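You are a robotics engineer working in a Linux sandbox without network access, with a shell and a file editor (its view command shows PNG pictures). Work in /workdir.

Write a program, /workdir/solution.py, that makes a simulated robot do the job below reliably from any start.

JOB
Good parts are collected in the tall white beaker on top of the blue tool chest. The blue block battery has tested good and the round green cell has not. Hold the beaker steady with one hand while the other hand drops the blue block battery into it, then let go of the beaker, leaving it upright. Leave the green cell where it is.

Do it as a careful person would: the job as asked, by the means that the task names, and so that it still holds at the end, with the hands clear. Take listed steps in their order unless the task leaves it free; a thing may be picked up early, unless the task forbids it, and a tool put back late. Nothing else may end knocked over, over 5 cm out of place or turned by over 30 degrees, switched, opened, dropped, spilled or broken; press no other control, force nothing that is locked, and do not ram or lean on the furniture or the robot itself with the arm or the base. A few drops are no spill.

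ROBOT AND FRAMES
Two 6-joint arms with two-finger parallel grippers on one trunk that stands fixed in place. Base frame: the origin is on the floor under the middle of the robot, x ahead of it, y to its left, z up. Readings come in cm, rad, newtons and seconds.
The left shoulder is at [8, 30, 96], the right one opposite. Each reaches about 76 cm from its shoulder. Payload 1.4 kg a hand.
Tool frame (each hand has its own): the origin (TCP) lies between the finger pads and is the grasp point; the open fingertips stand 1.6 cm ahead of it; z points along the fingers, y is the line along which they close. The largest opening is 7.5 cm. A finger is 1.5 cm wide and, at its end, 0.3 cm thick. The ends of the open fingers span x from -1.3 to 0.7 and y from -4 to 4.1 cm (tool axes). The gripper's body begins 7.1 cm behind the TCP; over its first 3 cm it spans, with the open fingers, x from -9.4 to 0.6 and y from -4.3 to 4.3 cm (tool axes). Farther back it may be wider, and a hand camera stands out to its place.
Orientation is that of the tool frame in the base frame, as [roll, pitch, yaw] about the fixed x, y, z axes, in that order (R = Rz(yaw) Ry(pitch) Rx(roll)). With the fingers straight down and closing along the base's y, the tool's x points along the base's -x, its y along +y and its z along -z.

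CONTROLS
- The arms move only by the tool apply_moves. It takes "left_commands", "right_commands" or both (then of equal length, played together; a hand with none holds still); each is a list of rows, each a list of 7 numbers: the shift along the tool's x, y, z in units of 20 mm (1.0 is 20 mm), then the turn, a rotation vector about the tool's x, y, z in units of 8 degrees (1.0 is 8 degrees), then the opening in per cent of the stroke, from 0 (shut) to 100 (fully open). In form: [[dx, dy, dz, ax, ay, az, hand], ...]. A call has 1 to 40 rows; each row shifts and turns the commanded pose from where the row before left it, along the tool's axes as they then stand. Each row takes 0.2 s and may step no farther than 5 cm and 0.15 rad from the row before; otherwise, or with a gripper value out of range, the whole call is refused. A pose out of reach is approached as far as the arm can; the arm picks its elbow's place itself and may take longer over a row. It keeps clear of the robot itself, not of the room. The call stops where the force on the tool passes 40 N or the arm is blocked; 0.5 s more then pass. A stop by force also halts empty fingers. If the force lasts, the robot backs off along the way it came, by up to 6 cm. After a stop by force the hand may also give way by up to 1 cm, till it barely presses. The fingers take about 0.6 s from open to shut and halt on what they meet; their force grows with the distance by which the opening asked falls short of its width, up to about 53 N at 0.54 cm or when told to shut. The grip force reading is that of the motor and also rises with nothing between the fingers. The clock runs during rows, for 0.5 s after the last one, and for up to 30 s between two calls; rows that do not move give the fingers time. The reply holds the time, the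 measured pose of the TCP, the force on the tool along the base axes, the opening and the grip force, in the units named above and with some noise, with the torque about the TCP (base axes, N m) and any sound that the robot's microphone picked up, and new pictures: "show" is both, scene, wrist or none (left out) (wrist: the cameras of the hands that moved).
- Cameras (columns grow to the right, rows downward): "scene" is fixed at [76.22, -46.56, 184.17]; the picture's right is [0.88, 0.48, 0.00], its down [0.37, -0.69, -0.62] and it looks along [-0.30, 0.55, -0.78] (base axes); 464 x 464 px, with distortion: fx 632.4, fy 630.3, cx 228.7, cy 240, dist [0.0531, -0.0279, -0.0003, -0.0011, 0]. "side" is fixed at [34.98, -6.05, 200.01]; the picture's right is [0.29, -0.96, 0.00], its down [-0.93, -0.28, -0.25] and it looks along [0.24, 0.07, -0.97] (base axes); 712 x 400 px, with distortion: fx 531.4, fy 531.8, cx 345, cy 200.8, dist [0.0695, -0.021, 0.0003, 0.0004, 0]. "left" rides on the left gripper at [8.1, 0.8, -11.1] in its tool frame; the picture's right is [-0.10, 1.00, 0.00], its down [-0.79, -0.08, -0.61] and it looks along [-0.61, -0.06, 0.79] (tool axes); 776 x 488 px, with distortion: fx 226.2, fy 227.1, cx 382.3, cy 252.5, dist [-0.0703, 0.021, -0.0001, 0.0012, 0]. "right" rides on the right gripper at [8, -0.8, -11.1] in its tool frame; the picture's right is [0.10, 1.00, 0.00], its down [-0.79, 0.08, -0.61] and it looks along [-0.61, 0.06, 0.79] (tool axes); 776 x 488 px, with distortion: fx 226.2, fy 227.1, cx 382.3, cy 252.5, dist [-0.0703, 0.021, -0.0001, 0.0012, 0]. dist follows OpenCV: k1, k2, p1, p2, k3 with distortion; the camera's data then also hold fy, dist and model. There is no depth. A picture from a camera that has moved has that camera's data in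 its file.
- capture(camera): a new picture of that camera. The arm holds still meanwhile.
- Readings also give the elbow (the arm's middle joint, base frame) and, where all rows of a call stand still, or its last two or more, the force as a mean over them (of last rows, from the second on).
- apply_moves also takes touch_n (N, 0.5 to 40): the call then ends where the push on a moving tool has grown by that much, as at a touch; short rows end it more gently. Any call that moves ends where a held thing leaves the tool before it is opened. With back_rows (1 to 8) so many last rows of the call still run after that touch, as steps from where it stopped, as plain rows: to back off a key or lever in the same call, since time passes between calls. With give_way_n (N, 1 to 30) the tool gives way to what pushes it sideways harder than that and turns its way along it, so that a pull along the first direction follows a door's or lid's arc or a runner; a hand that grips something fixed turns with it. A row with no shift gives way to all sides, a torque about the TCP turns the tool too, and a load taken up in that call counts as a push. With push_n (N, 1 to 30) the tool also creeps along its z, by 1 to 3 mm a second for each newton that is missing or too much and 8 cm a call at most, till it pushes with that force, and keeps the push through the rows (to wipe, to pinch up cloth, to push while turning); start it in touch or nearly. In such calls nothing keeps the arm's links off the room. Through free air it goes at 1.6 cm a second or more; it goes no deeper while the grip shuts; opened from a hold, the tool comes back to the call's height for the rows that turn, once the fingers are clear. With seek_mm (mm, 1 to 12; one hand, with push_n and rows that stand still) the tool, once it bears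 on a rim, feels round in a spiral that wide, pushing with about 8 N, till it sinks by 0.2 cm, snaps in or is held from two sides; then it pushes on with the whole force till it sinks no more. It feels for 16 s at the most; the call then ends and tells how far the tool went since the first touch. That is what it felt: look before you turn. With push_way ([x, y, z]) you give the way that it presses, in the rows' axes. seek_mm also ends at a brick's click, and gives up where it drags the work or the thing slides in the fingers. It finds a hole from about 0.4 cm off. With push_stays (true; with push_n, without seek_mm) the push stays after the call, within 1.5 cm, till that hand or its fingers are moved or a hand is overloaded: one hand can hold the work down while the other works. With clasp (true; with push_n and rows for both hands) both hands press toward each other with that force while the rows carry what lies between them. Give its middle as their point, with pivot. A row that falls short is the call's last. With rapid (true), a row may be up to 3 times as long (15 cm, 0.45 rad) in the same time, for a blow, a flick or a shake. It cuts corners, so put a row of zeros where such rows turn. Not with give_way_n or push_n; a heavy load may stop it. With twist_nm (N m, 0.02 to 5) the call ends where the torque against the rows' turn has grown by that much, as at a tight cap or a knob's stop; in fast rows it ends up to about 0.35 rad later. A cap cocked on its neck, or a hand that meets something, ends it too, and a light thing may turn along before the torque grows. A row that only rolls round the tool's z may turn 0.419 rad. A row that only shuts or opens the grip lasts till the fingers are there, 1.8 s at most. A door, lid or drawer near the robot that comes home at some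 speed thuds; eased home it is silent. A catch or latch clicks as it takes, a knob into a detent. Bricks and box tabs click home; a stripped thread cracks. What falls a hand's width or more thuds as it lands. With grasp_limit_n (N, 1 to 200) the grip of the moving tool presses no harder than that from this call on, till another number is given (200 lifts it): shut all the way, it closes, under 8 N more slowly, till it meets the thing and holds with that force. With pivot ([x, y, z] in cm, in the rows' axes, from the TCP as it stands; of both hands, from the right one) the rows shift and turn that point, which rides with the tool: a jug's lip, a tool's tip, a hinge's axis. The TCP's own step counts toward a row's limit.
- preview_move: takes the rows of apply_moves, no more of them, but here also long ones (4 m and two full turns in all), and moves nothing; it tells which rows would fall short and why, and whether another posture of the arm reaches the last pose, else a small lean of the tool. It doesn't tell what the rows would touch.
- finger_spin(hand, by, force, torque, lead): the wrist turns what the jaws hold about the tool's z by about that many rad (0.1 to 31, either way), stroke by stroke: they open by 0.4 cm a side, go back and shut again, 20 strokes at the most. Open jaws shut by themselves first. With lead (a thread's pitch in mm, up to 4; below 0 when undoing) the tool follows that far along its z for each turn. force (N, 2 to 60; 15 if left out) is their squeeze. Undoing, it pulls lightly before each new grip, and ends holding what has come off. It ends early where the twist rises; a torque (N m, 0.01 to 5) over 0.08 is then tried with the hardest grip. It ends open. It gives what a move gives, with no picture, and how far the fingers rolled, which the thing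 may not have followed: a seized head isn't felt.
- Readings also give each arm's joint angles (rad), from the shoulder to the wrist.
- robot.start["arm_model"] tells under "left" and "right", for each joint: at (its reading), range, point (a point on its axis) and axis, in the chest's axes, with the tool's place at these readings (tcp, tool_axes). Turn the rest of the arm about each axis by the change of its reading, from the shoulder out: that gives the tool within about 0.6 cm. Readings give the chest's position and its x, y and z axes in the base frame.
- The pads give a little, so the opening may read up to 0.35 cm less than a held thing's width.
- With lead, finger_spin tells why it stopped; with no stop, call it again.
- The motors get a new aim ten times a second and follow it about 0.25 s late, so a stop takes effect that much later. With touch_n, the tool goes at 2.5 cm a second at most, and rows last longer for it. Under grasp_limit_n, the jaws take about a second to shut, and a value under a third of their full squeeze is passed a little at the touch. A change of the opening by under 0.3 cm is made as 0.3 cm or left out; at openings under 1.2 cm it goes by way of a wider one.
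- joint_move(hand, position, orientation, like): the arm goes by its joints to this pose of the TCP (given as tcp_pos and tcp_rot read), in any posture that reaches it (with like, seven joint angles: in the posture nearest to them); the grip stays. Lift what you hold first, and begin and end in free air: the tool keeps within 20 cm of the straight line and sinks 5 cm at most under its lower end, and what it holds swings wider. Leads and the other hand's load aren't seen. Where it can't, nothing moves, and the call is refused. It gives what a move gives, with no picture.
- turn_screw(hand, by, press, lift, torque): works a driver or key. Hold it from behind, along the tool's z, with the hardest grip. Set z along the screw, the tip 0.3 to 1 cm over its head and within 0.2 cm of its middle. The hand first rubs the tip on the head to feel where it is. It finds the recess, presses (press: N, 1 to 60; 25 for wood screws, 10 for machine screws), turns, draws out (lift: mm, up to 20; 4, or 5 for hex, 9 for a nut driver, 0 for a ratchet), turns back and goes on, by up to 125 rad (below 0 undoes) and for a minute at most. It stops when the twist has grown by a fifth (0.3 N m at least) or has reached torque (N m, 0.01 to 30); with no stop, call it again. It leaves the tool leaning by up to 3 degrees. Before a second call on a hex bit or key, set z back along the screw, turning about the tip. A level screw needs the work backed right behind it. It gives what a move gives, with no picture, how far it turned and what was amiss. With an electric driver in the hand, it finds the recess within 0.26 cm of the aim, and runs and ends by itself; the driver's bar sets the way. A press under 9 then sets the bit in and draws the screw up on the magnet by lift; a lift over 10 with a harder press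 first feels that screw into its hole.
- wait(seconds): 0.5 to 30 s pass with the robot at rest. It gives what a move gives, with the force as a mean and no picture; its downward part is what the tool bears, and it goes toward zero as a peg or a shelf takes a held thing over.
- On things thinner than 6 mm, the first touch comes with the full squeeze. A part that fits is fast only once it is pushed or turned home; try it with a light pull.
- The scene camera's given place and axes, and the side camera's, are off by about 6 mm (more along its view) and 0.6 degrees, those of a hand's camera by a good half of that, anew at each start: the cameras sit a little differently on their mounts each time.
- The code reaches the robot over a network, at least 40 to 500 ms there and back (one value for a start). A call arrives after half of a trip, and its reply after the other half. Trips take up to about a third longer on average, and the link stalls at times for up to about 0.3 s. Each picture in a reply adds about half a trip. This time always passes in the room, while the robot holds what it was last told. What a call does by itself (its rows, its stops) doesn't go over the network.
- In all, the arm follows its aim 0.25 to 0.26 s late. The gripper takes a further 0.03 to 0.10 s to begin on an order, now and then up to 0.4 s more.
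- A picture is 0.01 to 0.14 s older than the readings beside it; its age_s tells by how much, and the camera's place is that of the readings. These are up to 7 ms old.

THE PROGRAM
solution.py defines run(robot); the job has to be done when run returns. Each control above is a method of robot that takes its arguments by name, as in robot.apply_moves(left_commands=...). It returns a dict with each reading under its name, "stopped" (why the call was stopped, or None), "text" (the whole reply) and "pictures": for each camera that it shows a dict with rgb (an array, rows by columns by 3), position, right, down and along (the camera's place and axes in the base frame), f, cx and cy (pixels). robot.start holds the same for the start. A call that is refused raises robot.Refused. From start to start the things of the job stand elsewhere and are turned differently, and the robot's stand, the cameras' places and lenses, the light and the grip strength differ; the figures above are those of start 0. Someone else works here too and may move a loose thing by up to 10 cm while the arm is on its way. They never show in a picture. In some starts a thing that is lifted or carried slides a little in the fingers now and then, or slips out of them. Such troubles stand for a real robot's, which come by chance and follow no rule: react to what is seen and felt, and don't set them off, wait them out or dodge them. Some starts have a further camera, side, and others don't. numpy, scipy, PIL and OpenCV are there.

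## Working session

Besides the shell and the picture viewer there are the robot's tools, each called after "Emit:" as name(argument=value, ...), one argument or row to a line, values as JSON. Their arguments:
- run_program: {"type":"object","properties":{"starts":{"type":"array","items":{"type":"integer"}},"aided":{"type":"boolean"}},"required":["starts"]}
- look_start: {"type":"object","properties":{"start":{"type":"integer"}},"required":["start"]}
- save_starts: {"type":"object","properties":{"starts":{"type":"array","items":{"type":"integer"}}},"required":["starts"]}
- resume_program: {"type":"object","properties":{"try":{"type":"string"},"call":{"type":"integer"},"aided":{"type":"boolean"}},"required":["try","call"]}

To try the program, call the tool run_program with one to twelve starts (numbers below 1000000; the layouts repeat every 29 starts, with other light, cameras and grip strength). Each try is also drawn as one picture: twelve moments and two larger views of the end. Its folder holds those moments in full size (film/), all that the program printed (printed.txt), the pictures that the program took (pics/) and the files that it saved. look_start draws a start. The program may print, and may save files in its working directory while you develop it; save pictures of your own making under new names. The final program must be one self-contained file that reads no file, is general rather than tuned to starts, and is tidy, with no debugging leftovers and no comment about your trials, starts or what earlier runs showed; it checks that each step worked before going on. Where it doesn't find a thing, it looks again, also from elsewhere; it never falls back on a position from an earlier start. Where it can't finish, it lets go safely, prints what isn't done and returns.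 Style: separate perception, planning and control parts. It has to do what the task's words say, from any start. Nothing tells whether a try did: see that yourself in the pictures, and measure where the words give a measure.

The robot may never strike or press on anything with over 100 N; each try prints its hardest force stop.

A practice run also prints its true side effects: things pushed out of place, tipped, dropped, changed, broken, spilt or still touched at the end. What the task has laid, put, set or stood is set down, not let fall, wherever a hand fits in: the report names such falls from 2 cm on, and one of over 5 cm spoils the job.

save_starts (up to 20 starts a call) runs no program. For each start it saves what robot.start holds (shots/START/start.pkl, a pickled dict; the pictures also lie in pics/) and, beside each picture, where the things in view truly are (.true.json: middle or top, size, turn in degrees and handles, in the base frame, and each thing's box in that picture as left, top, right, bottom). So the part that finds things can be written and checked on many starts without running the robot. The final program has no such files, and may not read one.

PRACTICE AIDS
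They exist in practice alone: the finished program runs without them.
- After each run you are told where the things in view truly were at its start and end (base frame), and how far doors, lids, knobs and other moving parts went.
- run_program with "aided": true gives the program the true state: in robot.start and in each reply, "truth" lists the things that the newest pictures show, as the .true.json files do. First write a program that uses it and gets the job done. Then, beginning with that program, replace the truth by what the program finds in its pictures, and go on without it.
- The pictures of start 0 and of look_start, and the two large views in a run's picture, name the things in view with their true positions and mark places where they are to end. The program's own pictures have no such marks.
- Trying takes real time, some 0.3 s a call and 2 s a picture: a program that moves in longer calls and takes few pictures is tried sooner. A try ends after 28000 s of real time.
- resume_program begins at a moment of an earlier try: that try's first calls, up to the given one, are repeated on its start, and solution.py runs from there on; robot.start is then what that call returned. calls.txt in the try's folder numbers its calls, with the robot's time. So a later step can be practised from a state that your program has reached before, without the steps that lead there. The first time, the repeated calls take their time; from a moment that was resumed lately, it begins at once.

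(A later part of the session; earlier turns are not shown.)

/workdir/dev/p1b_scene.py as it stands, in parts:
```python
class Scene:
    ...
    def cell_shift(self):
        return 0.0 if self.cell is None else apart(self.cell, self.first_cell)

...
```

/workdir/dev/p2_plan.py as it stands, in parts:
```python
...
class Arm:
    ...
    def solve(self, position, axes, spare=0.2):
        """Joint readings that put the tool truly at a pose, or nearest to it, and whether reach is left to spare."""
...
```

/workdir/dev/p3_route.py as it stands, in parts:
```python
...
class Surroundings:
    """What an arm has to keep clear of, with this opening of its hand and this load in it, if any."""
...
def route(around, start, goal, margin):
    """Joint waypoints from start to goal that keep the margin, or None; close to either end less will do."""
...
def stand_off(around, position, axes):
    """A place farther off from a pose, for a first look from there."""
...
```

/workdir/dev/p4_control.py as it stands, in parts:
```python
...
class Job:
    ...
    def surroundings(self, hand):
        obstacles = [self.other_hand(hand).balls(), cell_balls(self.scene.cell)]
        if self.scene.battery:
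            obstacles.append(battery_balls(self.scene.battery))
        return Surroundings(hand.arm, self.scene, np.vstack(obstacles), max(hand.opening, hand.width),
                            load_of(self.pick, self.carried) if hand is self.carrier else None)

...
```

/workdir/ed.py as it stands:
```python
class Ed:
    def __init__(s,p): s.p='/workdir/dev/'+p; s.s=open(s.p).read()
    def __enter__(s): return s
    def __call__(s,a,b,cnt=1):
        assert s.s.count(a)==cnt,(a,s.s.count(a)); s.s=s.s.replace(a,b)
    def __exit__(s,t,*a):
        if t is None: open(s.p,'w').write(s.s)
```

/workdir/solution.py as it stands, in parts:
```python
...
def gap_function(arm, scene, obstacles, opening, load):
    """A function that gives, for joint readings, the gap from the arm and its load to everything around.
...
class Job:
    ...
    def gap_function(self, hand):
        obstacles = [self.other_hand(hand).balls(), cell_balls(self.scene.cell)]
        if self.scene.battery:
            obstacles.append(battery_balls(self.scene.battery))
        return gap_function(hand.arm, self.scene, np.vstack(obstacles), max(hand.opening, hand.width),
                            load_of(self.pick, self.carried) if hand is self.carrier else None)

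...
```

```bash
cd /workdir && sed -n 1300,1773p solution.py
```

```text
        self.robot, self.readings = robot, dict(robot.start)

    def call(self, control, **arguments):
        try:
            reply = getattr(self.robot, control)(**arguments)
        except self.robot.Refused as refusal:
            raise Setback(f"{control} was refused: {refusal}") from refusal
        self.readings.update(reply)
        if reply.get("stopped"):
            raise Setback(f"a move was stopped: {reply['stopped']}")
        if "hand out of reach" in reply.get("text", ""):
            raise Setback("a move ended at the limit of the arm's reach")
        return reply


class Hand:
    """Drives one arm along paths given as joint readings, leading each joint by its friction and sag."""
    ROW_TIME, ROW_SHIFT, ROW_TURN = 0.2, 2.0, 8 * DEG
    FRICTION = np.array([0.19, 0.68, 0.3, 0.47, 0.45, 0.38]) * DEG
    SAG = np.array([0, -0.15, -0.1, -0.1, 0, 0]) * DEG
    MOST_LAG = 1.8                  # a hand that ends farther from its goal has met something

    def __init__(self, link, side):
        self.link, self.side = link, side
        self.arm = Arm(side, link.readings["arm_model"][side], link.readings["chest position"])
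        self.opening = STROKE       # as told; width is as measured
        self.stance = None          # the stance that the hand is in or on its last stretch to
        self.settle()

    @property
    def joints(self):
        return np.delete(self.link.readings[f"{self.side}_joint angles"], 2)

    @property
    def width(self):
        return self.link.readings[f"{self.side}_gripper_width"]

    def pose(self):
        return self.arm.pose(self.joints)

    def balls(self):
        return self.arm.balls(self.joints, self.width)

    def settle(self):
        """Starts afresh from where the arm is, as the robot does when a move ends early."""
        self.goal = self.aim = self.joints
        self.slack, self.trim = np.zeros(6), np.zeros(3)

    def send(self, steps, **options):
        """Plays steps (shift and turn, in tool axes) with the present opening."""
        rows = np.c_[steps[:, :3] / self.ROW_SHIFT, steps[:, 3:] / self.ROW_TURN,
                     np.full(len(steps), np.clip(100 * self.opening / STROKE, 0, 100))]
        try:
            for part in np.array_split(rows, -(-len(rows) // 40)):
                self.link.call("apply_moves", **{f"{self.side}_commands": part.tolist()}, **options)
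        except Setback:
            self.settle()
            raise

    def steps_along(self, path):
        positions, axes = self.arm.read_pose(path)
        return np.c_[np.einsum("nij,ni->nj", axes[:-1], np.diff(positions, axis=0)),
                     Rotation.from_matrix(transposed(axes[:-1]) @ axes[1:]).as_rotvec()]

    def follow(self, waypoints, speed):
        """Moves through joint waypoints at about this speed (cm/s), easing in and out."""
        corners = np.array([self.goal, *waypoints])
        path = np.vstack([np.linspace(a, b, 30, endpoint=False) for a, b in zip(corners, corners[1:])] + [corners[-1]])
        steps = self.steps_along(path)
        times = np.r_[0, np.cumsum(np.maximum(length(steps[:, :3]), 30 * length(steps[:, 3:])) / speed + 1e-9)]
        share = np.linspace(0, 1, int(1.3 * times[-1] / self.ROW_TIME) + 3)
        share -= 0.3 * np.sin(2 * np.pi * share) / (2 * np.pi)
        rows = np.stack([np.interp(np.r_[share, 1] * times[-1], times, joint) for joint in path.T], 1)
        aims = [self.aim]
        for before, row in zip(rows, rows[1:]):
            self.slack = np.clip(self.slack + 8 * (row - before), -self.FRICTION, self.FRICTION)
            aims.append(row + self.slack + self.SAG)
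        self.send(self.steps_along(np.array(aims)))
        if self.lag(corners[-1]) > 3:
            self.send(self.steps_along(np.array(aims[::-1])))
            if self.lag(self.goal) > self.MOST_LAG + 0.5:
                self.settle()
            raise Setback(f"the {self.side} hand didn't get where it was sent")
        self.goal, self.aim = corners[-1], aims[-1]

    def lag(self, joints):
        return length(self.arm.pose(joints)[0] - self.pose()[0])

    def glide(self, position, axes, tolerance=np.inf, speed=4.0):
        """A short straight move, corrected till it ends within the tolerance; gives how far off it ends."""
        for _ in range(3):
            start, start_axes = self.arm.pose(self.goal)
            turn = Rotation.from_matrix(start_axes.T @ axes).as_rotvec()
            share = np.linspace(0, 1, 5)[1:, None]
            self.follow(self.arm.solve(start + share * (position + self.trim - start),
                                       start_axes @ Rotation.from_rotvec(share * turn).as_matrix())[0], speed)
            miss = position - self.pose()[0]
            if self.lag(self.goal) > self.MOST_LAG:
                break
            self.trim = np.clip(0.8 * self.trim + 0.6 * miss, -1, 1)
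            if length(miss) < tolerance:
                break
        return length(miss)

    def touch_down(self, position, axes):
        """Lowers a load to a pose in short steps, and less far where it has slid in the fingers and lands early."""
        trim = self.trim
        for _ in range(7):
            height = self.pose()[0][2] - position[2]
            if height < 0.25:
                return
            if self.lag(self.goal) > 0.5 + min(height, 1):
                break
            self.glide(position + max(height - 1.2, -0.2) * UP, axes, speed=2.5)
        self.trim = trim
        self.glide(self.pose()[0] - 0.3 * UP, axes, speed=2.5)

    def set_opening(self, opening):
        self.opening = opening
        self.send(np.zeros((4, 6)))

    def grip(self, force):
        self.opening = 0.0
        self.send(np.zeros((5, 6)), grasp_limit_n=force)


class Job:
    """The steps of the job, each checked before the next."""
    ROUNDS = 14
    BEAKER_PLAY = 2.5                                       # how far from its place the beaker may be left
    RIM_FORCE, BATTERY_FORCE = 18.0, 40.0
    RIM_WIDTH, BATTERY_WIDTH = (0.12, 1.2), (1.2, 5.3)      # what the opening reads when they are held

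    def __init__(self, robot):
        self.link = Link(robot)
        self.hands = {side: Hand(self.link, side) for side in SIDES}
        self.scene = Scene({side: hand.arm for side, hand in self.hands.items()})
        self.fixed_cameras = [name for name in ("scene", "side") if name in robot.start["pictures"]]
        self.holder = self.carrier = None       # the hands on the beaker and on the battery
        self.pick = self.carried = None         # the stance that the battery was taken in, and the battery then
        self.mover = self.taken_at = None       # the hand that moved the beaker, and its place when last taken
        self.earlier_shift = np.zeros(3)        # how far it was moved before that
        self.attempt = None                     # the arm and the stance that are being tried
        self.dropped = False

    # ---- looking

    def views(self, names):
        pictures = {name: self.link.call("capture", camera=name)["pictures"][name] for name in names}
        postures = {side: (hand.joints, hand.width) for side, hand in self.hands.items()}
        return [self.scene.view(name, picture, postures) for name, picture in pictures.items()]

    def look(self, hand, name):
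        """Sights the loose things with a hand's camera and the fixed ones, and gives the named one."""
        views = self.views([*self.fixed_cameras, hand.side])
        seen, hidden = self.scene.update(views, [thing.name for thing in self.scene.loose_things()])
        self.scene.find_cell(views)
        if name not in seen | hidden and not (name == "beaker" and self.holder):
            raise Setback(f"the {name} isn't where it was")
        return getattr(self.scene, name)

    def find_chest(self):
        """Finds the chest, if need be after drawing the hands back and up to see better."""
        views = self.views(self.fixed_cameras)
        self.scene.find_chest(views)
        for swing in (0.0, 0.4, -0.4):
            if not self.scene.chest:
                for hand in self.hands.values():
                    hand.follow(blind_rise(hand.arm, hand.goal, swing), 10)
                views = self.views([*self.fixed_cameras, *SIDES])
                self.scene.find_chest(views)
        if not self.scene.chest:
            raise Impasse("the tool chest isn't to be seen")
        self.scene.update(views, ("beaker",))

    def survey(self):
        """Looks over the mat with every camera, from other places too while it isn't as expected."""
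        free = [hand for hand in self.hands.values() if hand is not self.holder]
        for number in range(3):
            for hand in free:
                self.withdraw(hand, number)
            views = self.views([*self.fixed_cameras, *(hand.side for hand in free)])
            seen = self.scene.update(views, ("beaker", "battery"))[0]
            self.scene.find_cell(views)
            if ("beaker" in seen or self.holder) and ("battery" in seen) != self.dropped:
                break
        if "battery" not in seen:
            self.scene.forget_battery()
        return seen

    # ---- moving

    def other_hand(self, hand):
        return self.hands[other(hand.side)]

    def gap_function(self, hand):
        obstacles = [self.other_hand(hand).balls(), cell_balls(self.scene.cell)]
        if self.scene.battery:
            obstacles.append(battery_balls(self.scene.battery))
        return gap_function(hand.arm, self.scene, np.vstack(obstacles), max(hand.opening, hand.width),
                            load_of(self.pick, self.carried) if hand is self.carrier else None)

    def travel(self, hand, position, axes):
        """Takes a hand to a pose by a route that keeps clear of everything."""
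        goal, gap_of = hand.arm.solve(position + hand.trim, axes)[0], self.gap_function(hand)
        for margin in (4.0, 2.5, 1.5, 0.8):
            waypoints = route(hand.arm, hand.goal, goal, gap_of, margin)
            if waypoints:
                return hand.follow(waypoints, 9 if hand is self.carrier else 14)
        raise Setback(f"the {hand.side} hand has no free route")

    def withdraw(self, hand, number=0):
        """Takes an empty hand back to where it is out of the way and overlooks the mat."""
        position, axes = lookout(hand.arm, self.scene, number)
        if length(position - hand.pose()[0]) > 3:
            self.travel(hand, position, axes)
        if hand.opening < STROKE:
            hand.set_opening(STROKE)

    def approach(self, hand, name, choose, distance):
        """Brings a hand to this distance before a stance, sighting the thing on the way, and gives the stance.

        choose() gives the stance, and a new one where the thing is turned or the hand's camera can't place the hand.
        """
        stance, near, placed = choose(), False, False
        for _ in range(7):
            if not stance:
                break
            self.attempt = hand.arm, stance
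            if hand is not self.carrier:
                hand.opening = stance.opening
            position, axes = stance.backed(distance)
            self.travel(hand, position if near else stand_off(hand.arm, position, axes, self.gap_function(hand)), axes)
            before, yaw = self.scene.loose_things(), stance.place[2]
            stance = stance.at(self.look(hand, name).place)
            if any(map(has_moved, before, self.scene.loose_things())):
                raise Setback("the things don't stand as they did")
            placed = placed or hand.side in self.scene.aligned
            if abs(stance.place[2] - yaw) > 10 * DEG:
                stance, near = choose(), False
            elif not near:
                near = True
            elif placed:
                hand.stance = stance
                return stance
            else:
                hand.arm.shun(stance)
                stance, near = choose(), False
        raise Setback(f"the {hand.side} hand can't get at the {name}")

    def leave(self, hand):
        """Backs a hand out of its stance; it lets go first of anything but a carried battery."""
        stance = hand.stance
        if hand is not self.carrier:
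            hand.set_opening(stance.opening)
        if hand is self.holder:
            self.earlier_shift, self.holder = self.beaker_shift(), None
        position, axes = hand.pose()
        hand.stance = None
        hand.glide(position + max(4.5 - dot(position - stance.position, stance.way_out), 1) * stance.way_out, axes)

    # ---- the beaker

    def holds_beaker(self, hand):
        return hand.opening == 0 and self.RIM_WIDTH[0] < hand.width < self.RIM_WIDTH[1]

    def take_beaker(self, hand, planned):
        """Pinches the beaker's wall at the rim."""
        pinch = self.approach(hand, "beaker", lambda: planned, 4.0)
        hand.glide(*pinch.backed(2.4))
        beaker = self.look(hand, "beaker")
        if apart(beaker.place, pinch.place) > 1:
            raise Setback("the beaker has been moved")
        hand.stance = pinch.at(beaker.place)
        if hand.glide(*hand.stance.backed(0), 0.4, speed=3) > 1:
            raise Setback("the fingers don't get down over the rim")
        hand.grip(self.RIM_FORCE)
        if not self.holds_beaker(hand):
            raise Setback("the fingers missed the beaker's wall")
        self.holder, self.mover, self.taken_at, self.attempt = hand, self.mover or hand, beaker.place, None
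        self.look(hand, "beaker")

    def carry_beaker(self, place):
        """Moves the held beaker to a place, lifted just clear of the mat."""
        hand, shift = self.holder, (place - self.scene.beaker.place) * [1, 1, 0]
        position, axes = hand.pose()
        for step in (1.2 * UP, 1.2 * UP + shift):
            hand.glide(position + step, axes, speed=3)
        hand.stance = hand.stance.at(hand.stance.place + shift)
        hand.touch_down(position + shift, axes)
        self.scene.expect(Beaker(place))
        self.look(hand, "beaker")
        if not self.holds_beaker(hand):
            raise Setback("the beaker slipped out of the fingers")

    def beaker_shift(self):
        """How far the robot has moved the beaker in all."""
        return self.earlier_shift + (self.scene.beaker.place - self.taken_at if self.holder else 0)

    def release_beaker(self):
        """Lets go of the beaker, back in its old place if it has come far from there."""
        hand, shift = self.holder, self.beaker_shift()
        position, axes = hand.pose()
        if length(shift) > self.BEAKER_PLAY and hand.arm.solve(position - shift, axes, spare=0)[1]:
            self.carry_beaker(self.scene.beaker.place - shift)
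        self.leave(hand)

    # ---- the battery

    def holds_battery(self, hand):
        return hand.opening == 0 and self.BATTERY_WIDTH[0] < hand.width < self.BATTERY_WIDTH[1]

    def choose_pick(self, hand):
        return Planner(self.scene).pick(hand.side, self.other_hand(hand).balls())

    def take_battery(self, hand):
        """Takes the battery and lifts it clear of the mat."""
        pick = self.approach(hand, "battery", lambda: self.choose_pick(hand), 5.0)
        if hand.glide(*pick.backed(0), 0.5) > 1.2:
            raise Setback("the fingers don't get around the battery")
        hand.grip(self.BATTERY_FORCE)
        if not self.holds_battery(hand):
            raise Setback("the fingers missed the battery")
        position, axes = hand.pose()
        self.carrier, self.carried, self.pick = hand, self.scene.battery, replace(pick, position=position, axes=axes)
        self.scene.forget_battery()
        hand.stance, self.attempt, self.dropped = None, None, False
        hand.glide(*self.pick.lifted())
        self.check_load()

    def check_load(self):
        if not self.holds_battery(self.carrier):
            raise Setback("the battery slipped out of the fingers")

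    def set_down_battery(self, place):
        """Sets the carried battery on the mat at a place."""
        hand, down = self.carrier, self.pick.at(place)
        self.travel(hand, *down.lifted())
        self.look(hand, "chest")
        if apart(self.scene.beaker.place, place) < RIM_RADIUS + 1.5:
            raise Setback("the beaker stands where the battery was to go")
        hand.stance = down
        hand.touch_down(down.position, down.axes)
        self.check_load()
        self.carrier = None
        self.scene.expect(replace(self.carried, place=place))
        self.leave(hand)

    def drop_battery(self):
        """Brings the battery into the mouth of the held beaker and lets go of it."""
        hand, load = self.carrier, load_of(self.pick, self.carried)

        def choose():
            return Planner(self.scene).drop(hand.side, load, hand.width, self.holder.balls())

        drop = self.approach(hand, "beaker", choose, 4.0)
        hand.glide(*drop.backed(0), 0.5)
        self.look(hand, "beaker")
        self.check_load()
        if self.room_in_mouth() < 0.2:
            raise Setback("the battery isn't over the beaker's mouth")
        if not self.holds_beaker(self.holder):
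            raise Setback("the beaker slipped out of the fingers")
        self.carrier, self.attempt, self.dropped = None, None, True
        self.leave(hand)
        self.withdraw(hand)

    def room_in_mouth(self):
        return room_in_mouth(load_balls(load_of(self.pick, self.carried), *self.carrier.pose()), self.scene.beaker)

    # ---- the whole job

    def work(self):
        """Goes on from where the job stands; tells whether it is done."""
        if not self.scene.chest:
            self.find_chest()
        seen = self.survey()
        if self.holder:
            if "battery" in seen:
                self.collect()
            self.release_beaker()
        elif "beaker" not in seen:
            raise Impasse("the beaker isn't to be seen standing")
        elif "battery" in seen:
            self.carry_out(Planner(self.scene).plan())
        elif not self.dropped:
            raise Impasse("the battery isn't to be seen on the chest")
        elif length(self.beaker_shift()) > self.BEAKER_PLAY + 1:
            self.take_beaker(self.mover, Planner(self.scene).pinch(self.mover.side))
            self.release_beaker()
        else:
            return True
        return False

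    def carry_out(self, plan):
        if not plan:
            raise Impasse("the things stand out of the hands' reach")
        hand = self.hands[plan.holder]
        if plan.relay:
            self.take_battery(hand)
            self.set_down_battery(relay_place(self.pick, plan.relay))
            return
        self.take_beaker(hand, plan.pinch)
        self.collect()
        self.release_beaker()

    def collect(self):
        """Has the free hand drop the battery into the held beaker, unless another hold serves much better."""
        grip = Stance(*self.holder.pose(), UP, 0, 0, self.scene.beaker.place)
        plan = Planner(self.scene, (self.holder.side, grip)).plan()
        if not plan or plan.cost > 10 and plan.cost > cost_of(Planner(self.scene).plan()) + 8:
            return
        if apart(plan.held_at, grip.place) > 0:
            self.mover = self.holder
            self.carry_beaker(plan.held_at)
        self.take_battery(self.other_hand(self.holder))
        self.drop_battery()

    def recover(self):
        """After a setback, brings the hands into the clear; only a beaker that is well held stays in hand."""
        self.link.call("wait", seconds=1.0)
        if self.attempt:
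            (arm, stance), self.attempt = self.attempt, None
            arm.shun(stance)
        if self.carrier and not self.holds_battery(self.carrier):
            self.dropped = self.room_in_mouth() > -2
            self.carrier = None
        for hand in self.hands.values():
            if hand.stance and not (hand is self.holder and self.holds_beaker(hand)):
                self.leave(hand)
        if self.carrier:
            self.set_down_battery(self.pick.place)

    def run(self):
        """Works till the job is done; gives what stands in the way if it can't be."""
        troubles, upset = [], False
        for _ in range(self.ROUNDS):
            try:
                if upset:
                    self.recover()
                upset = False
                if self.work():
                    return None
            except Setback as setback:
                print(f"Setback: {setback}.")
                troubles, upset = troubles + [setback], True
                if sum(isinstance(trouble, Impasse) for trouble in troubles) > 1:
                    break
        self.let_go()
        return str(troubles[-1]) if troubles else "the steps didn't lead to the end"

    def let_go(self):
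        """Sets down and lets go of what is held and draws the hands back, as far as that works."""
        for _ in range(3):
            try:
                self.recover()
                if self.holder:
                    self.release_beaker()
                for hand in self.hands.values() if self.scene.chest else ():
                    self.withdraw(hand)
                return
            except Setback as setback:
                print(f"Setback: {setback}.")


def run(robot):
    job = Job(robot)
    obstacle = job.run()
    if not obstacle:
        print("Done: the battery is in the beaker, which stands upright and free.")
    elif job.dropped:
        print(f"Not done: the battery was dropped in, but the beaker isn't known to be as it should ({obstacle}).")
    else:
        print(f"Not done: the battery isn't in the beaker ({obstacle}).")
```

```bash
cd /workdir && mkdir -p old/c8 && cp dev/*.py old/c8/ && cat final.py && for f in p0_head p1_percep p1b_scene p2_plan p2b_stance p3_route p4_control; do echo "=== $f"; diff old/c7/$f.py dev/$f.py; done
```

```text
import re
parts=['p0_head','p1_percep','p1b_scene','p2_plan','p2b_stance','p3_route','p4_control']
s='\n\n\n'.join(open(f'dev/{p}.py').read().strip('\n') for p in parts)+'\n'
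s=''.join(l for l in s.splitlines(True) if not re.match(r'\s*(debug\w*\(|self\.lastalign)',l))
s=s.replace('for attempt in range(3)','for _ in range(3)')
open('solution.py','w').write(s)
=== p0_head
=== p1_percep
=== p1b_scene
17c17
<         self.chest = self.beaker = self.battery = self.cell = None
---
>         self.chest = self.beaker = self.battery = self.cell = self.first_cell = None
164c164
<         if np.max(green) > 0.03:
---
>         if np.max(green) > (0.03 if self.cell is None else 0.055):
165a166,169
>             self.first_cell = self.cell if self.first_cell is None else self.first_cell
> 
>     def cell_shift(self):
>         return 0.0 if self.cell is None else apart(self.cell, self.first_cell)
=== p2_plan
5a6
> FARTHEST_PICK = 67.0                         # how far from its shoulder a hand can take the battery off the mat
=== p2b_stance
=== p3_route
1,2c1,24
< def route(arm, start, goal, gap_of, margin):
<     """Joint waypoints from start to goal that keep the margin, or None.
---
> @dataclass
> class Surroundings:
>     """What an arm has to keep clear of, with this opening of its hand and this load in it, if any."""
>     arm: Arm
>     scene: Scene
>     obstacles: np.ndarray
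>     opening: float
>     load: np.ndarray = None
> 
>     def gap(self, joints):
>         """The gap from the arm and its load to everything around; a load also has to stay over the mat."""
>         balls, chest = self.arm.balls(joints, self.opening), self.scene.chest
>         gaps = [room_gap(balls, chest)]
>         if self.load is not None:
>             held = load_balls(self.load + [0, 0, 0, 0.3], *self.arm.pose(joints))
>             gaps += [furniture_gap(held, chest) + 1.5, inside_mat(held[..., :3].mean(-2), chest) + 1]
>             balls = np.concatenate([balls, held], -2)
>         gaps.append(ball_gap(balls, self.obstacles))
>         if self.scene.beaker:
>             gaps.append(beaker_gap(balls, self.scene.beaker))
>         else:
>             above = box_distance(chest.local(balls[..., :3]), (*-MAT_HALF, 0), (*MAT_HALF, BEAKER_HEIGHT))
>             gaps.append((above - balls[..., 3]).min(-1))
>         return np.min(gaps, axis=0)
4,7c26,53
<     gap_of(joints) gives the gap to everything around; close to either end less than the margin will do.
<     """
<     ends = np.array([start, goal])
<     end_gaps, end_points = gap_of(ends), arm.balls(ends, 0.0)[:, ::6, :3]
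---
>     def risk(self, joints):
>         """A cost for carrying the load where it would fall on the cell, or off the free mat that the hand reaches."""
>         if self.load is None:
>             return np.zeros(len(joints))
>         middle, chest = load_balls(self.load, *self.arm.pose(joints))[..., :3].mean(-2), self.scene.chest
>         free = np.min([inside_mat(middle, chest), STORED_FROM + 1 - chest.local(middle)[..., 0],
>                        FARTHEST_PICK - apart(middle, self.arm.base)], axis=0)
>         to_cell = np.inf if self.scene.cell is None else apart(middle, self.scene.cell)
>         return 8 * shortfall(free, 5) + 20 * shortfall(to_cell, 16)
> 
> 
> def inside_mat(points, chest):
>     """How far inside the mat's edge these points lie, seen from above."""
>     return (MAT_HALF - np.abs(chest.local(points)[..., :2])).min(-1)
> 
> 
> def overhead(arm, ends, random, count=300):
>     """Random postures that put the tool above the straight line between its places in two postures."""
>     (first, last), shares = arm.pose(ends)[0], random.uniform(-0.4, 1.4, (2, count, 1)).clip(0, 1)
>     positions = first + shares[0] * (last - first) + random.normal(0, 2, (count, 3))
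>     positions[:, 2] = random.uniform(positions[:, 2], max(first[2], last[2], RIM_Z) + 12)
>     return arm.solve(positions, arm.pose(ends[0] + shares[1] * (ends[1] - ends[0]))[1])[0]
> 
> 
> def route(around, start, goal, margin):
>     """Joint waypoints from start to goal that keep the margin, or None; close to either end less will do."""
>     arm, ends = around.arm, np.array([start, goal])
>     end_gaps, end_points = around.gap(ends), arm.balls(ends, 0.0)[:, ::6, :3]
12c58
<         return gap_of(joints) >= np.minimum(margin, (end_gaps - 0.3 + 0.15 * travel).min(1))
---
>         return around.gap(joints) >= np.minimum(margin, (end_gaps - 0.3 + 0.15 * travel).min(1))
16a63,66
>     def free_among(samples):
>         samples = samples[arm.solve(*arm.pose(samples))[1] & (samples[:, 2] > arm.CRANK)]
>         return samples[is_free(samples)]
> 
24,26c74,76
<         samples = samples[arm.solve(*arm.pose(samples))[1] & (samples[:, 2] > arm.CRANK)]
<         nodes = np.vstack([ends, samples[is_free(samples)][:150]])
<         legs = length((nodes[:, None] - nodes) * levers) + 3
---
>         nodes = np.vstack([ends, free_among(overhead(arm, ends, random))[:100], free_among(samples)[:120]])
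>         risk = around.risk(nodes)
>         legs = length((nodes[:, None] - nodes) * levers) + 3 + risk[:, None] + risk
45,68c95
< def gap_function(arm, scene, obstacles, opening, load):
<     """A function that gives, for joint readings, the gap from the arm and its load to everything around.
< 
<     A load also has to stay over the mat, where it can be taken up again if it slips.
<     """
<     def gap_of(joints):
<         balls = arm.balls(joints, opening)
<         gaps = [room_gap(balls, scene.chest)]
<         if load is not None:
<             held = load_balls(load + [0, 0, 0, 0.3], *arm.pose(joints))
<             inside = (MAT_HALF - np.abs(scene.chest.local(held[..., :3].mean(-2))[..., :2])).min(-1)
<             gaps += [furniture_gap(held, scene.chest) + 1.5, inside + 1]
<             balls = np.concatenate([balls, held], -2)
<         gaps.append(ball_gap(balls, obstacles))
<         if scene.beaker:
<             gaps.append(beaker_gap(balls, scene.beaker))
<         else:
<             above = box_distance(scene.chest.local(balls[..., :3]), (*-MAT_HALF, 0), (*MAT_HALF, BEAKER_HEIGHT))
<             gaps.append((above - balls[..., 3]).min(-1))
<         return np.min(gaps, axis=0)
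<     return gap_of
< 
< 
< def stand_off(arm, position, axes, gap_of):
---
> def stand_off(around, position, axes):
72,73c99,100
<     joints, ok = arm.solve(position + shifts, np.broadcast_to(axes, (len(shifts), 3, 3)))
<     merit = np.minimum(gap_of(joints), 3.5) - 0.25 * np.abs(length(shifts) - 6) + 0.15 * up
---
>     joints, ok = around.arm.solve(position + shifts, np.broadcast_to(axes, (len(shifts), 3, 3)))
>     merit = np.minimum(around.gap(joints), 3.5) - 0.25 * np.abs(length(shifts) - 6) + 0.15 * (up - around.risk(joints))
=== p4_control
124,128c124,130
<         trim, top = self.trim, self.arm.pose(self.goal)[0][2] - position[2]
<         for height in np.linspace(top, -0.2, 1 + max(round(top), 1))[1:]:
<             before = self.pose()[0]
<             self.glide(position + height * UP, axes, speed=2.5)
<             if self.pose()[0][2] > before[2] - 0.25:
---
>         trim = self.trim
>         for _ in range(7):
>             height = self.pose()[0][2] - position[2]
>             debug('touch_down height', height, 'lag', self.lag(self.goal))
>             if height < 0.25:
>                 return
>             if self.lag(self.goal) > 0.5 + min(height, 1):
130,133c132,135
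<         if self.pose()[0][2] > position[2] + 0.4:
<             debug('EARLY LANDING', self.pose()[0][2] - position[2])
<             self.trim = trim
<             self.glide(self.pose()[0] - 0.3 * UP, axes, speed=2.5)
---
>             self.glide(position + max(height - 1.2, -0.2) * UP, axes, speed=2.5)
>         debug('EARLY LANDING', self.pose()[0][2] - position[2])
>         self.trim = trim
>         self.glide(self.pose()[0] - 0.3 * UP, axes, speed=2.5)
215c217
<     def gap_function(self, hand):
---
>     def surroundings(self, hand):
219c221
<         return gap_function(hand.arm, self.scene, np.vstack(obstacles), max(hand.opening, hand.width),
---
>         return Surroundings(hand.arm, self.scene, np.vstack(obstacles), max(hand.opening, hand.width),
224c226
<         goal, gap_of = hand.arm.solve(position + hand.trim, axes)[0], self.gap_function(hand)
---
>         goal, around = hand.arm.solve(position + hand.trim, axes)[0], self.surroundings(hand)
226c228
<             waypoints = route(hand.arm, hand.goal, goal, gap_of, margin)
---
>             waypoints = route(around, hand.goal, goal, margin)
253c255
<             self.travel(hand, position if near else stand_off(hand.arm, position, axes, self.gap_function(hand)), axes)
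---
>             self.travel(hand, position if near else stand_off(self.surroundings(hand), position, axes), axes)
499a502,503
>     if job.scene.cell_shift() > 2.5:
>         print(f"Not as asked: the green cell lies {job.scene.cell_shift():.0f} cm from where it was first seen.")
```

```bash
cd /workdir && cp old/c7/p3_route.py old/c7/p2_plan.py dev/ && cat > /tmp/e.py <<'EOF'
import sys; sys.path.insert(0,'/workdir')
from ed import Ed
with Ed('p4_control.py') as r:
    r("def surroundings(self, hand):", "def gap_function(self, hand):")
    r("return Surroundings(hand.arm,", "return gap_function(hand.arm,")
    r("goal, around = hand.arm.solve(position + hand.trim, axes)[0], self.surroundings(hand)", "goal, gap_of = hand.arm.solve(position + hand.trim, axes)[0], self.gap_function(hand)")
    r("route(around, hand.goal, goal, margin)", "route(hand.arm, hand.goal, goal, gap_of, margin)")
    r("stand_off(self.surroundings(hand), position, axes)", "stand_off(hand.arm, position, axes, self.gap_function(hand))")
EOF
python3 /tmp/e.py && python3 final.py && diff old/final2.py solution.py; cp solution.py /tmp/cand.py; cp old/final2.py solution.py; cat sm.py; ls runs | tail -15
```

```text
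533c533
<         self.chest = self.beaker = self.battery = self.cell = None
---
>         self.chest = self.beaker = self.battery = self.cell = self.first_cell = None
679c679
<         if np.max(green) > 0.03:
---
>         if np.max(green) > (0.03 if self.cell is None else 0.055):
680a681,684
>             self.first_cell = self.cell if self.first_cell is None else self.first_cell
> 
>     def cell_shift(self):
>         return 0.0 if self.cell is None else apart(self.cell, self.first_cell)
1773a1778,1779
>     if job.scene.cell_shift() > 2.5:
>         print(f"Not as asked: the green cell lies {job.scene.cell_shift():.0f} cm from where it was first seen.")
import sys,re
for r in sys.argv[1:]:
    print('==',r)
    for l in open(f'runs/{r}/log.txt'):
        l=l.rstrip()
        if l.startswith('route') and l.endswith('4.0'): continue
        if l.startswith('glide'):
            m=re.search(r'glide (\w+) (\d) err \[(.*?)\]',l); e=[float(x) for x in m.group(3).split()]
            if m.group(2)=='0' and max(map(abs,e))<0.7: continue
        l=l.replace('np.float64','').replace('battery','bat').replace('beaker','bkr')
        l=re.sub(r'(\d\.\d\d)\d+',r'\1',l); l=re.sub(r' \w\w\.che \d+/\d+','',l); l=re.sub(r' +',' ',l)
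        print(l[:210])
031_start282
031_start283
031_start284
032_start285
032_start286
032_start287
032_start288
032_start289
032_start305
032_start306
032_start316
032_start318
032_start322
032_start329
032_start347
```

```bash
cd /workdir && cat > /tmp/e.py <<'EOF'
import sys; sys.path.insert(0,'/workdir')
from ed import Ed
with Ed('p1b_scene.py') as r:
    r('''        if np.max(green) > (0.03 if self.cell is None else 0.055):
''','''        distinct = green.max() > 0.055
        if distinct or green.max() > 0.03 and self.first_cell is None:
''')
    r('''            self.first_cell = self.cell if self.first_cell is None else self.first_cell
''','''        if distinct and self.first_cell is None:
            self.first_cell = self.cell
''')
    r('''    def cell_shift(self):
        return 0.0 if self.cell is None else''','''    def cell_shift(self):
        """How far the cell lies from where it first showed distinctly."""
        return 0.0 if self.first_cell is None else''')
    r('''"""Notes where the green cell lies, so that it can be kept clear of."""''','''"""Notes where the green cell lies, to keep clear of it; a faint patch counts till a distinct one has shown."""''')
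with Ed('p4_control.py') as r:
    r('Not as asked: the green cell lies {job.scene.cell_shift():.0f} cm from where it was first seen.','The green cell has not stayed put: it lies {job.scene.cell_shift():.0f} cm from where it was first seen.')
EOF
python3 /tmp/e.py && python3 final.py && python3 -m py_compile solution.py && diff old/final2.py solution.py; awk 'length>120' solution.py; grep -n debug solution.py; cp solution.py old/final3.py; md5sum solution.py
```

```text
533c533
<         self.chest = self.beaker = self.battery = self.cell = None
---
>         self.chest = self.beaker = self.battery = self.cell = self.first_cell = None
675c675
<         """Notes where the green cell lies, so that it can be kept clear of."""
---
>         """Notes where the green cell lies, to keep clear of it; a faint patch counts till a distinct one has shown."""
679c679,680
<         if np.max(green) > 0.03:
---
>         distinct = green.max() > 0.055
>         if distinct or green.max() > 0.03 and self.first_cell is None:
680a682,687
>         if distinct and self.first_cell is None:
>             self.first_cell = self.cell
> 
>     def cell_shift(self):
>         """How far the cell lies from where it first showed distinctly."""
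>         return 0.0 if self.first_cell is None else apart(self.cell, self.first_cell)
1773a1781,1782
>     if job.scene.cell_shift() > 2.5:
>         print(f"The green cell has not stayed put: it lies {job.scene.cell_shift():.0f} cm from where it was first seen.")
        print(f"The green cell has not stayed put: it lies {job.scene.cell_shift():.0f} cm from where it was first seen.")
3fa2f5c31bca91357b3fda4ca261059a  solution.py
```

```bash
cd /workdir && cat > /tmp/e.py <<'EOF'
import sys; sys.path.insert(0,'/workdir')
from ed import Ed
with Ed('p4_control.py') as r:
    r('The green cell has not stayed put: it lies {job.scene.cell_shift():.0f} cm from where it was first seen.','But the green cell lies {job.scene.cell_shift():.0f} cm from where it was first seen.')
EOF
python3 /tmp/e.py && python3 final.py && python3 -m py_compile solution.py; awk 'length>120' solution.py; grep -n debug solution.py; cp solution.py old/final3.py; md5sum solution.py; tail -14 solution.py
```

```text
5eca59436a23b5df807964b1a39de614  solution.py
                print(f"Setback: {setback}.")


def run(robot):
    job = Job(robot)
    obstacle = job.run()
    if not obstacle:
        print("Done: the battery is in the beaker, which stands upright and free.")
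    elif job.dropped:
        print(f"Not done: the battery was dropped in, but the beaker isn't known to be as it should ({obstacle}).")
    else:
        print(f"Not done: the battery isn't in the beaker ({obstacle}).")
    if job.scene.cell_shift() > 2.5:
        print(f"But the green cell lies {job.scene.cell_shift():.0f} cm from where it was first seen.")
```

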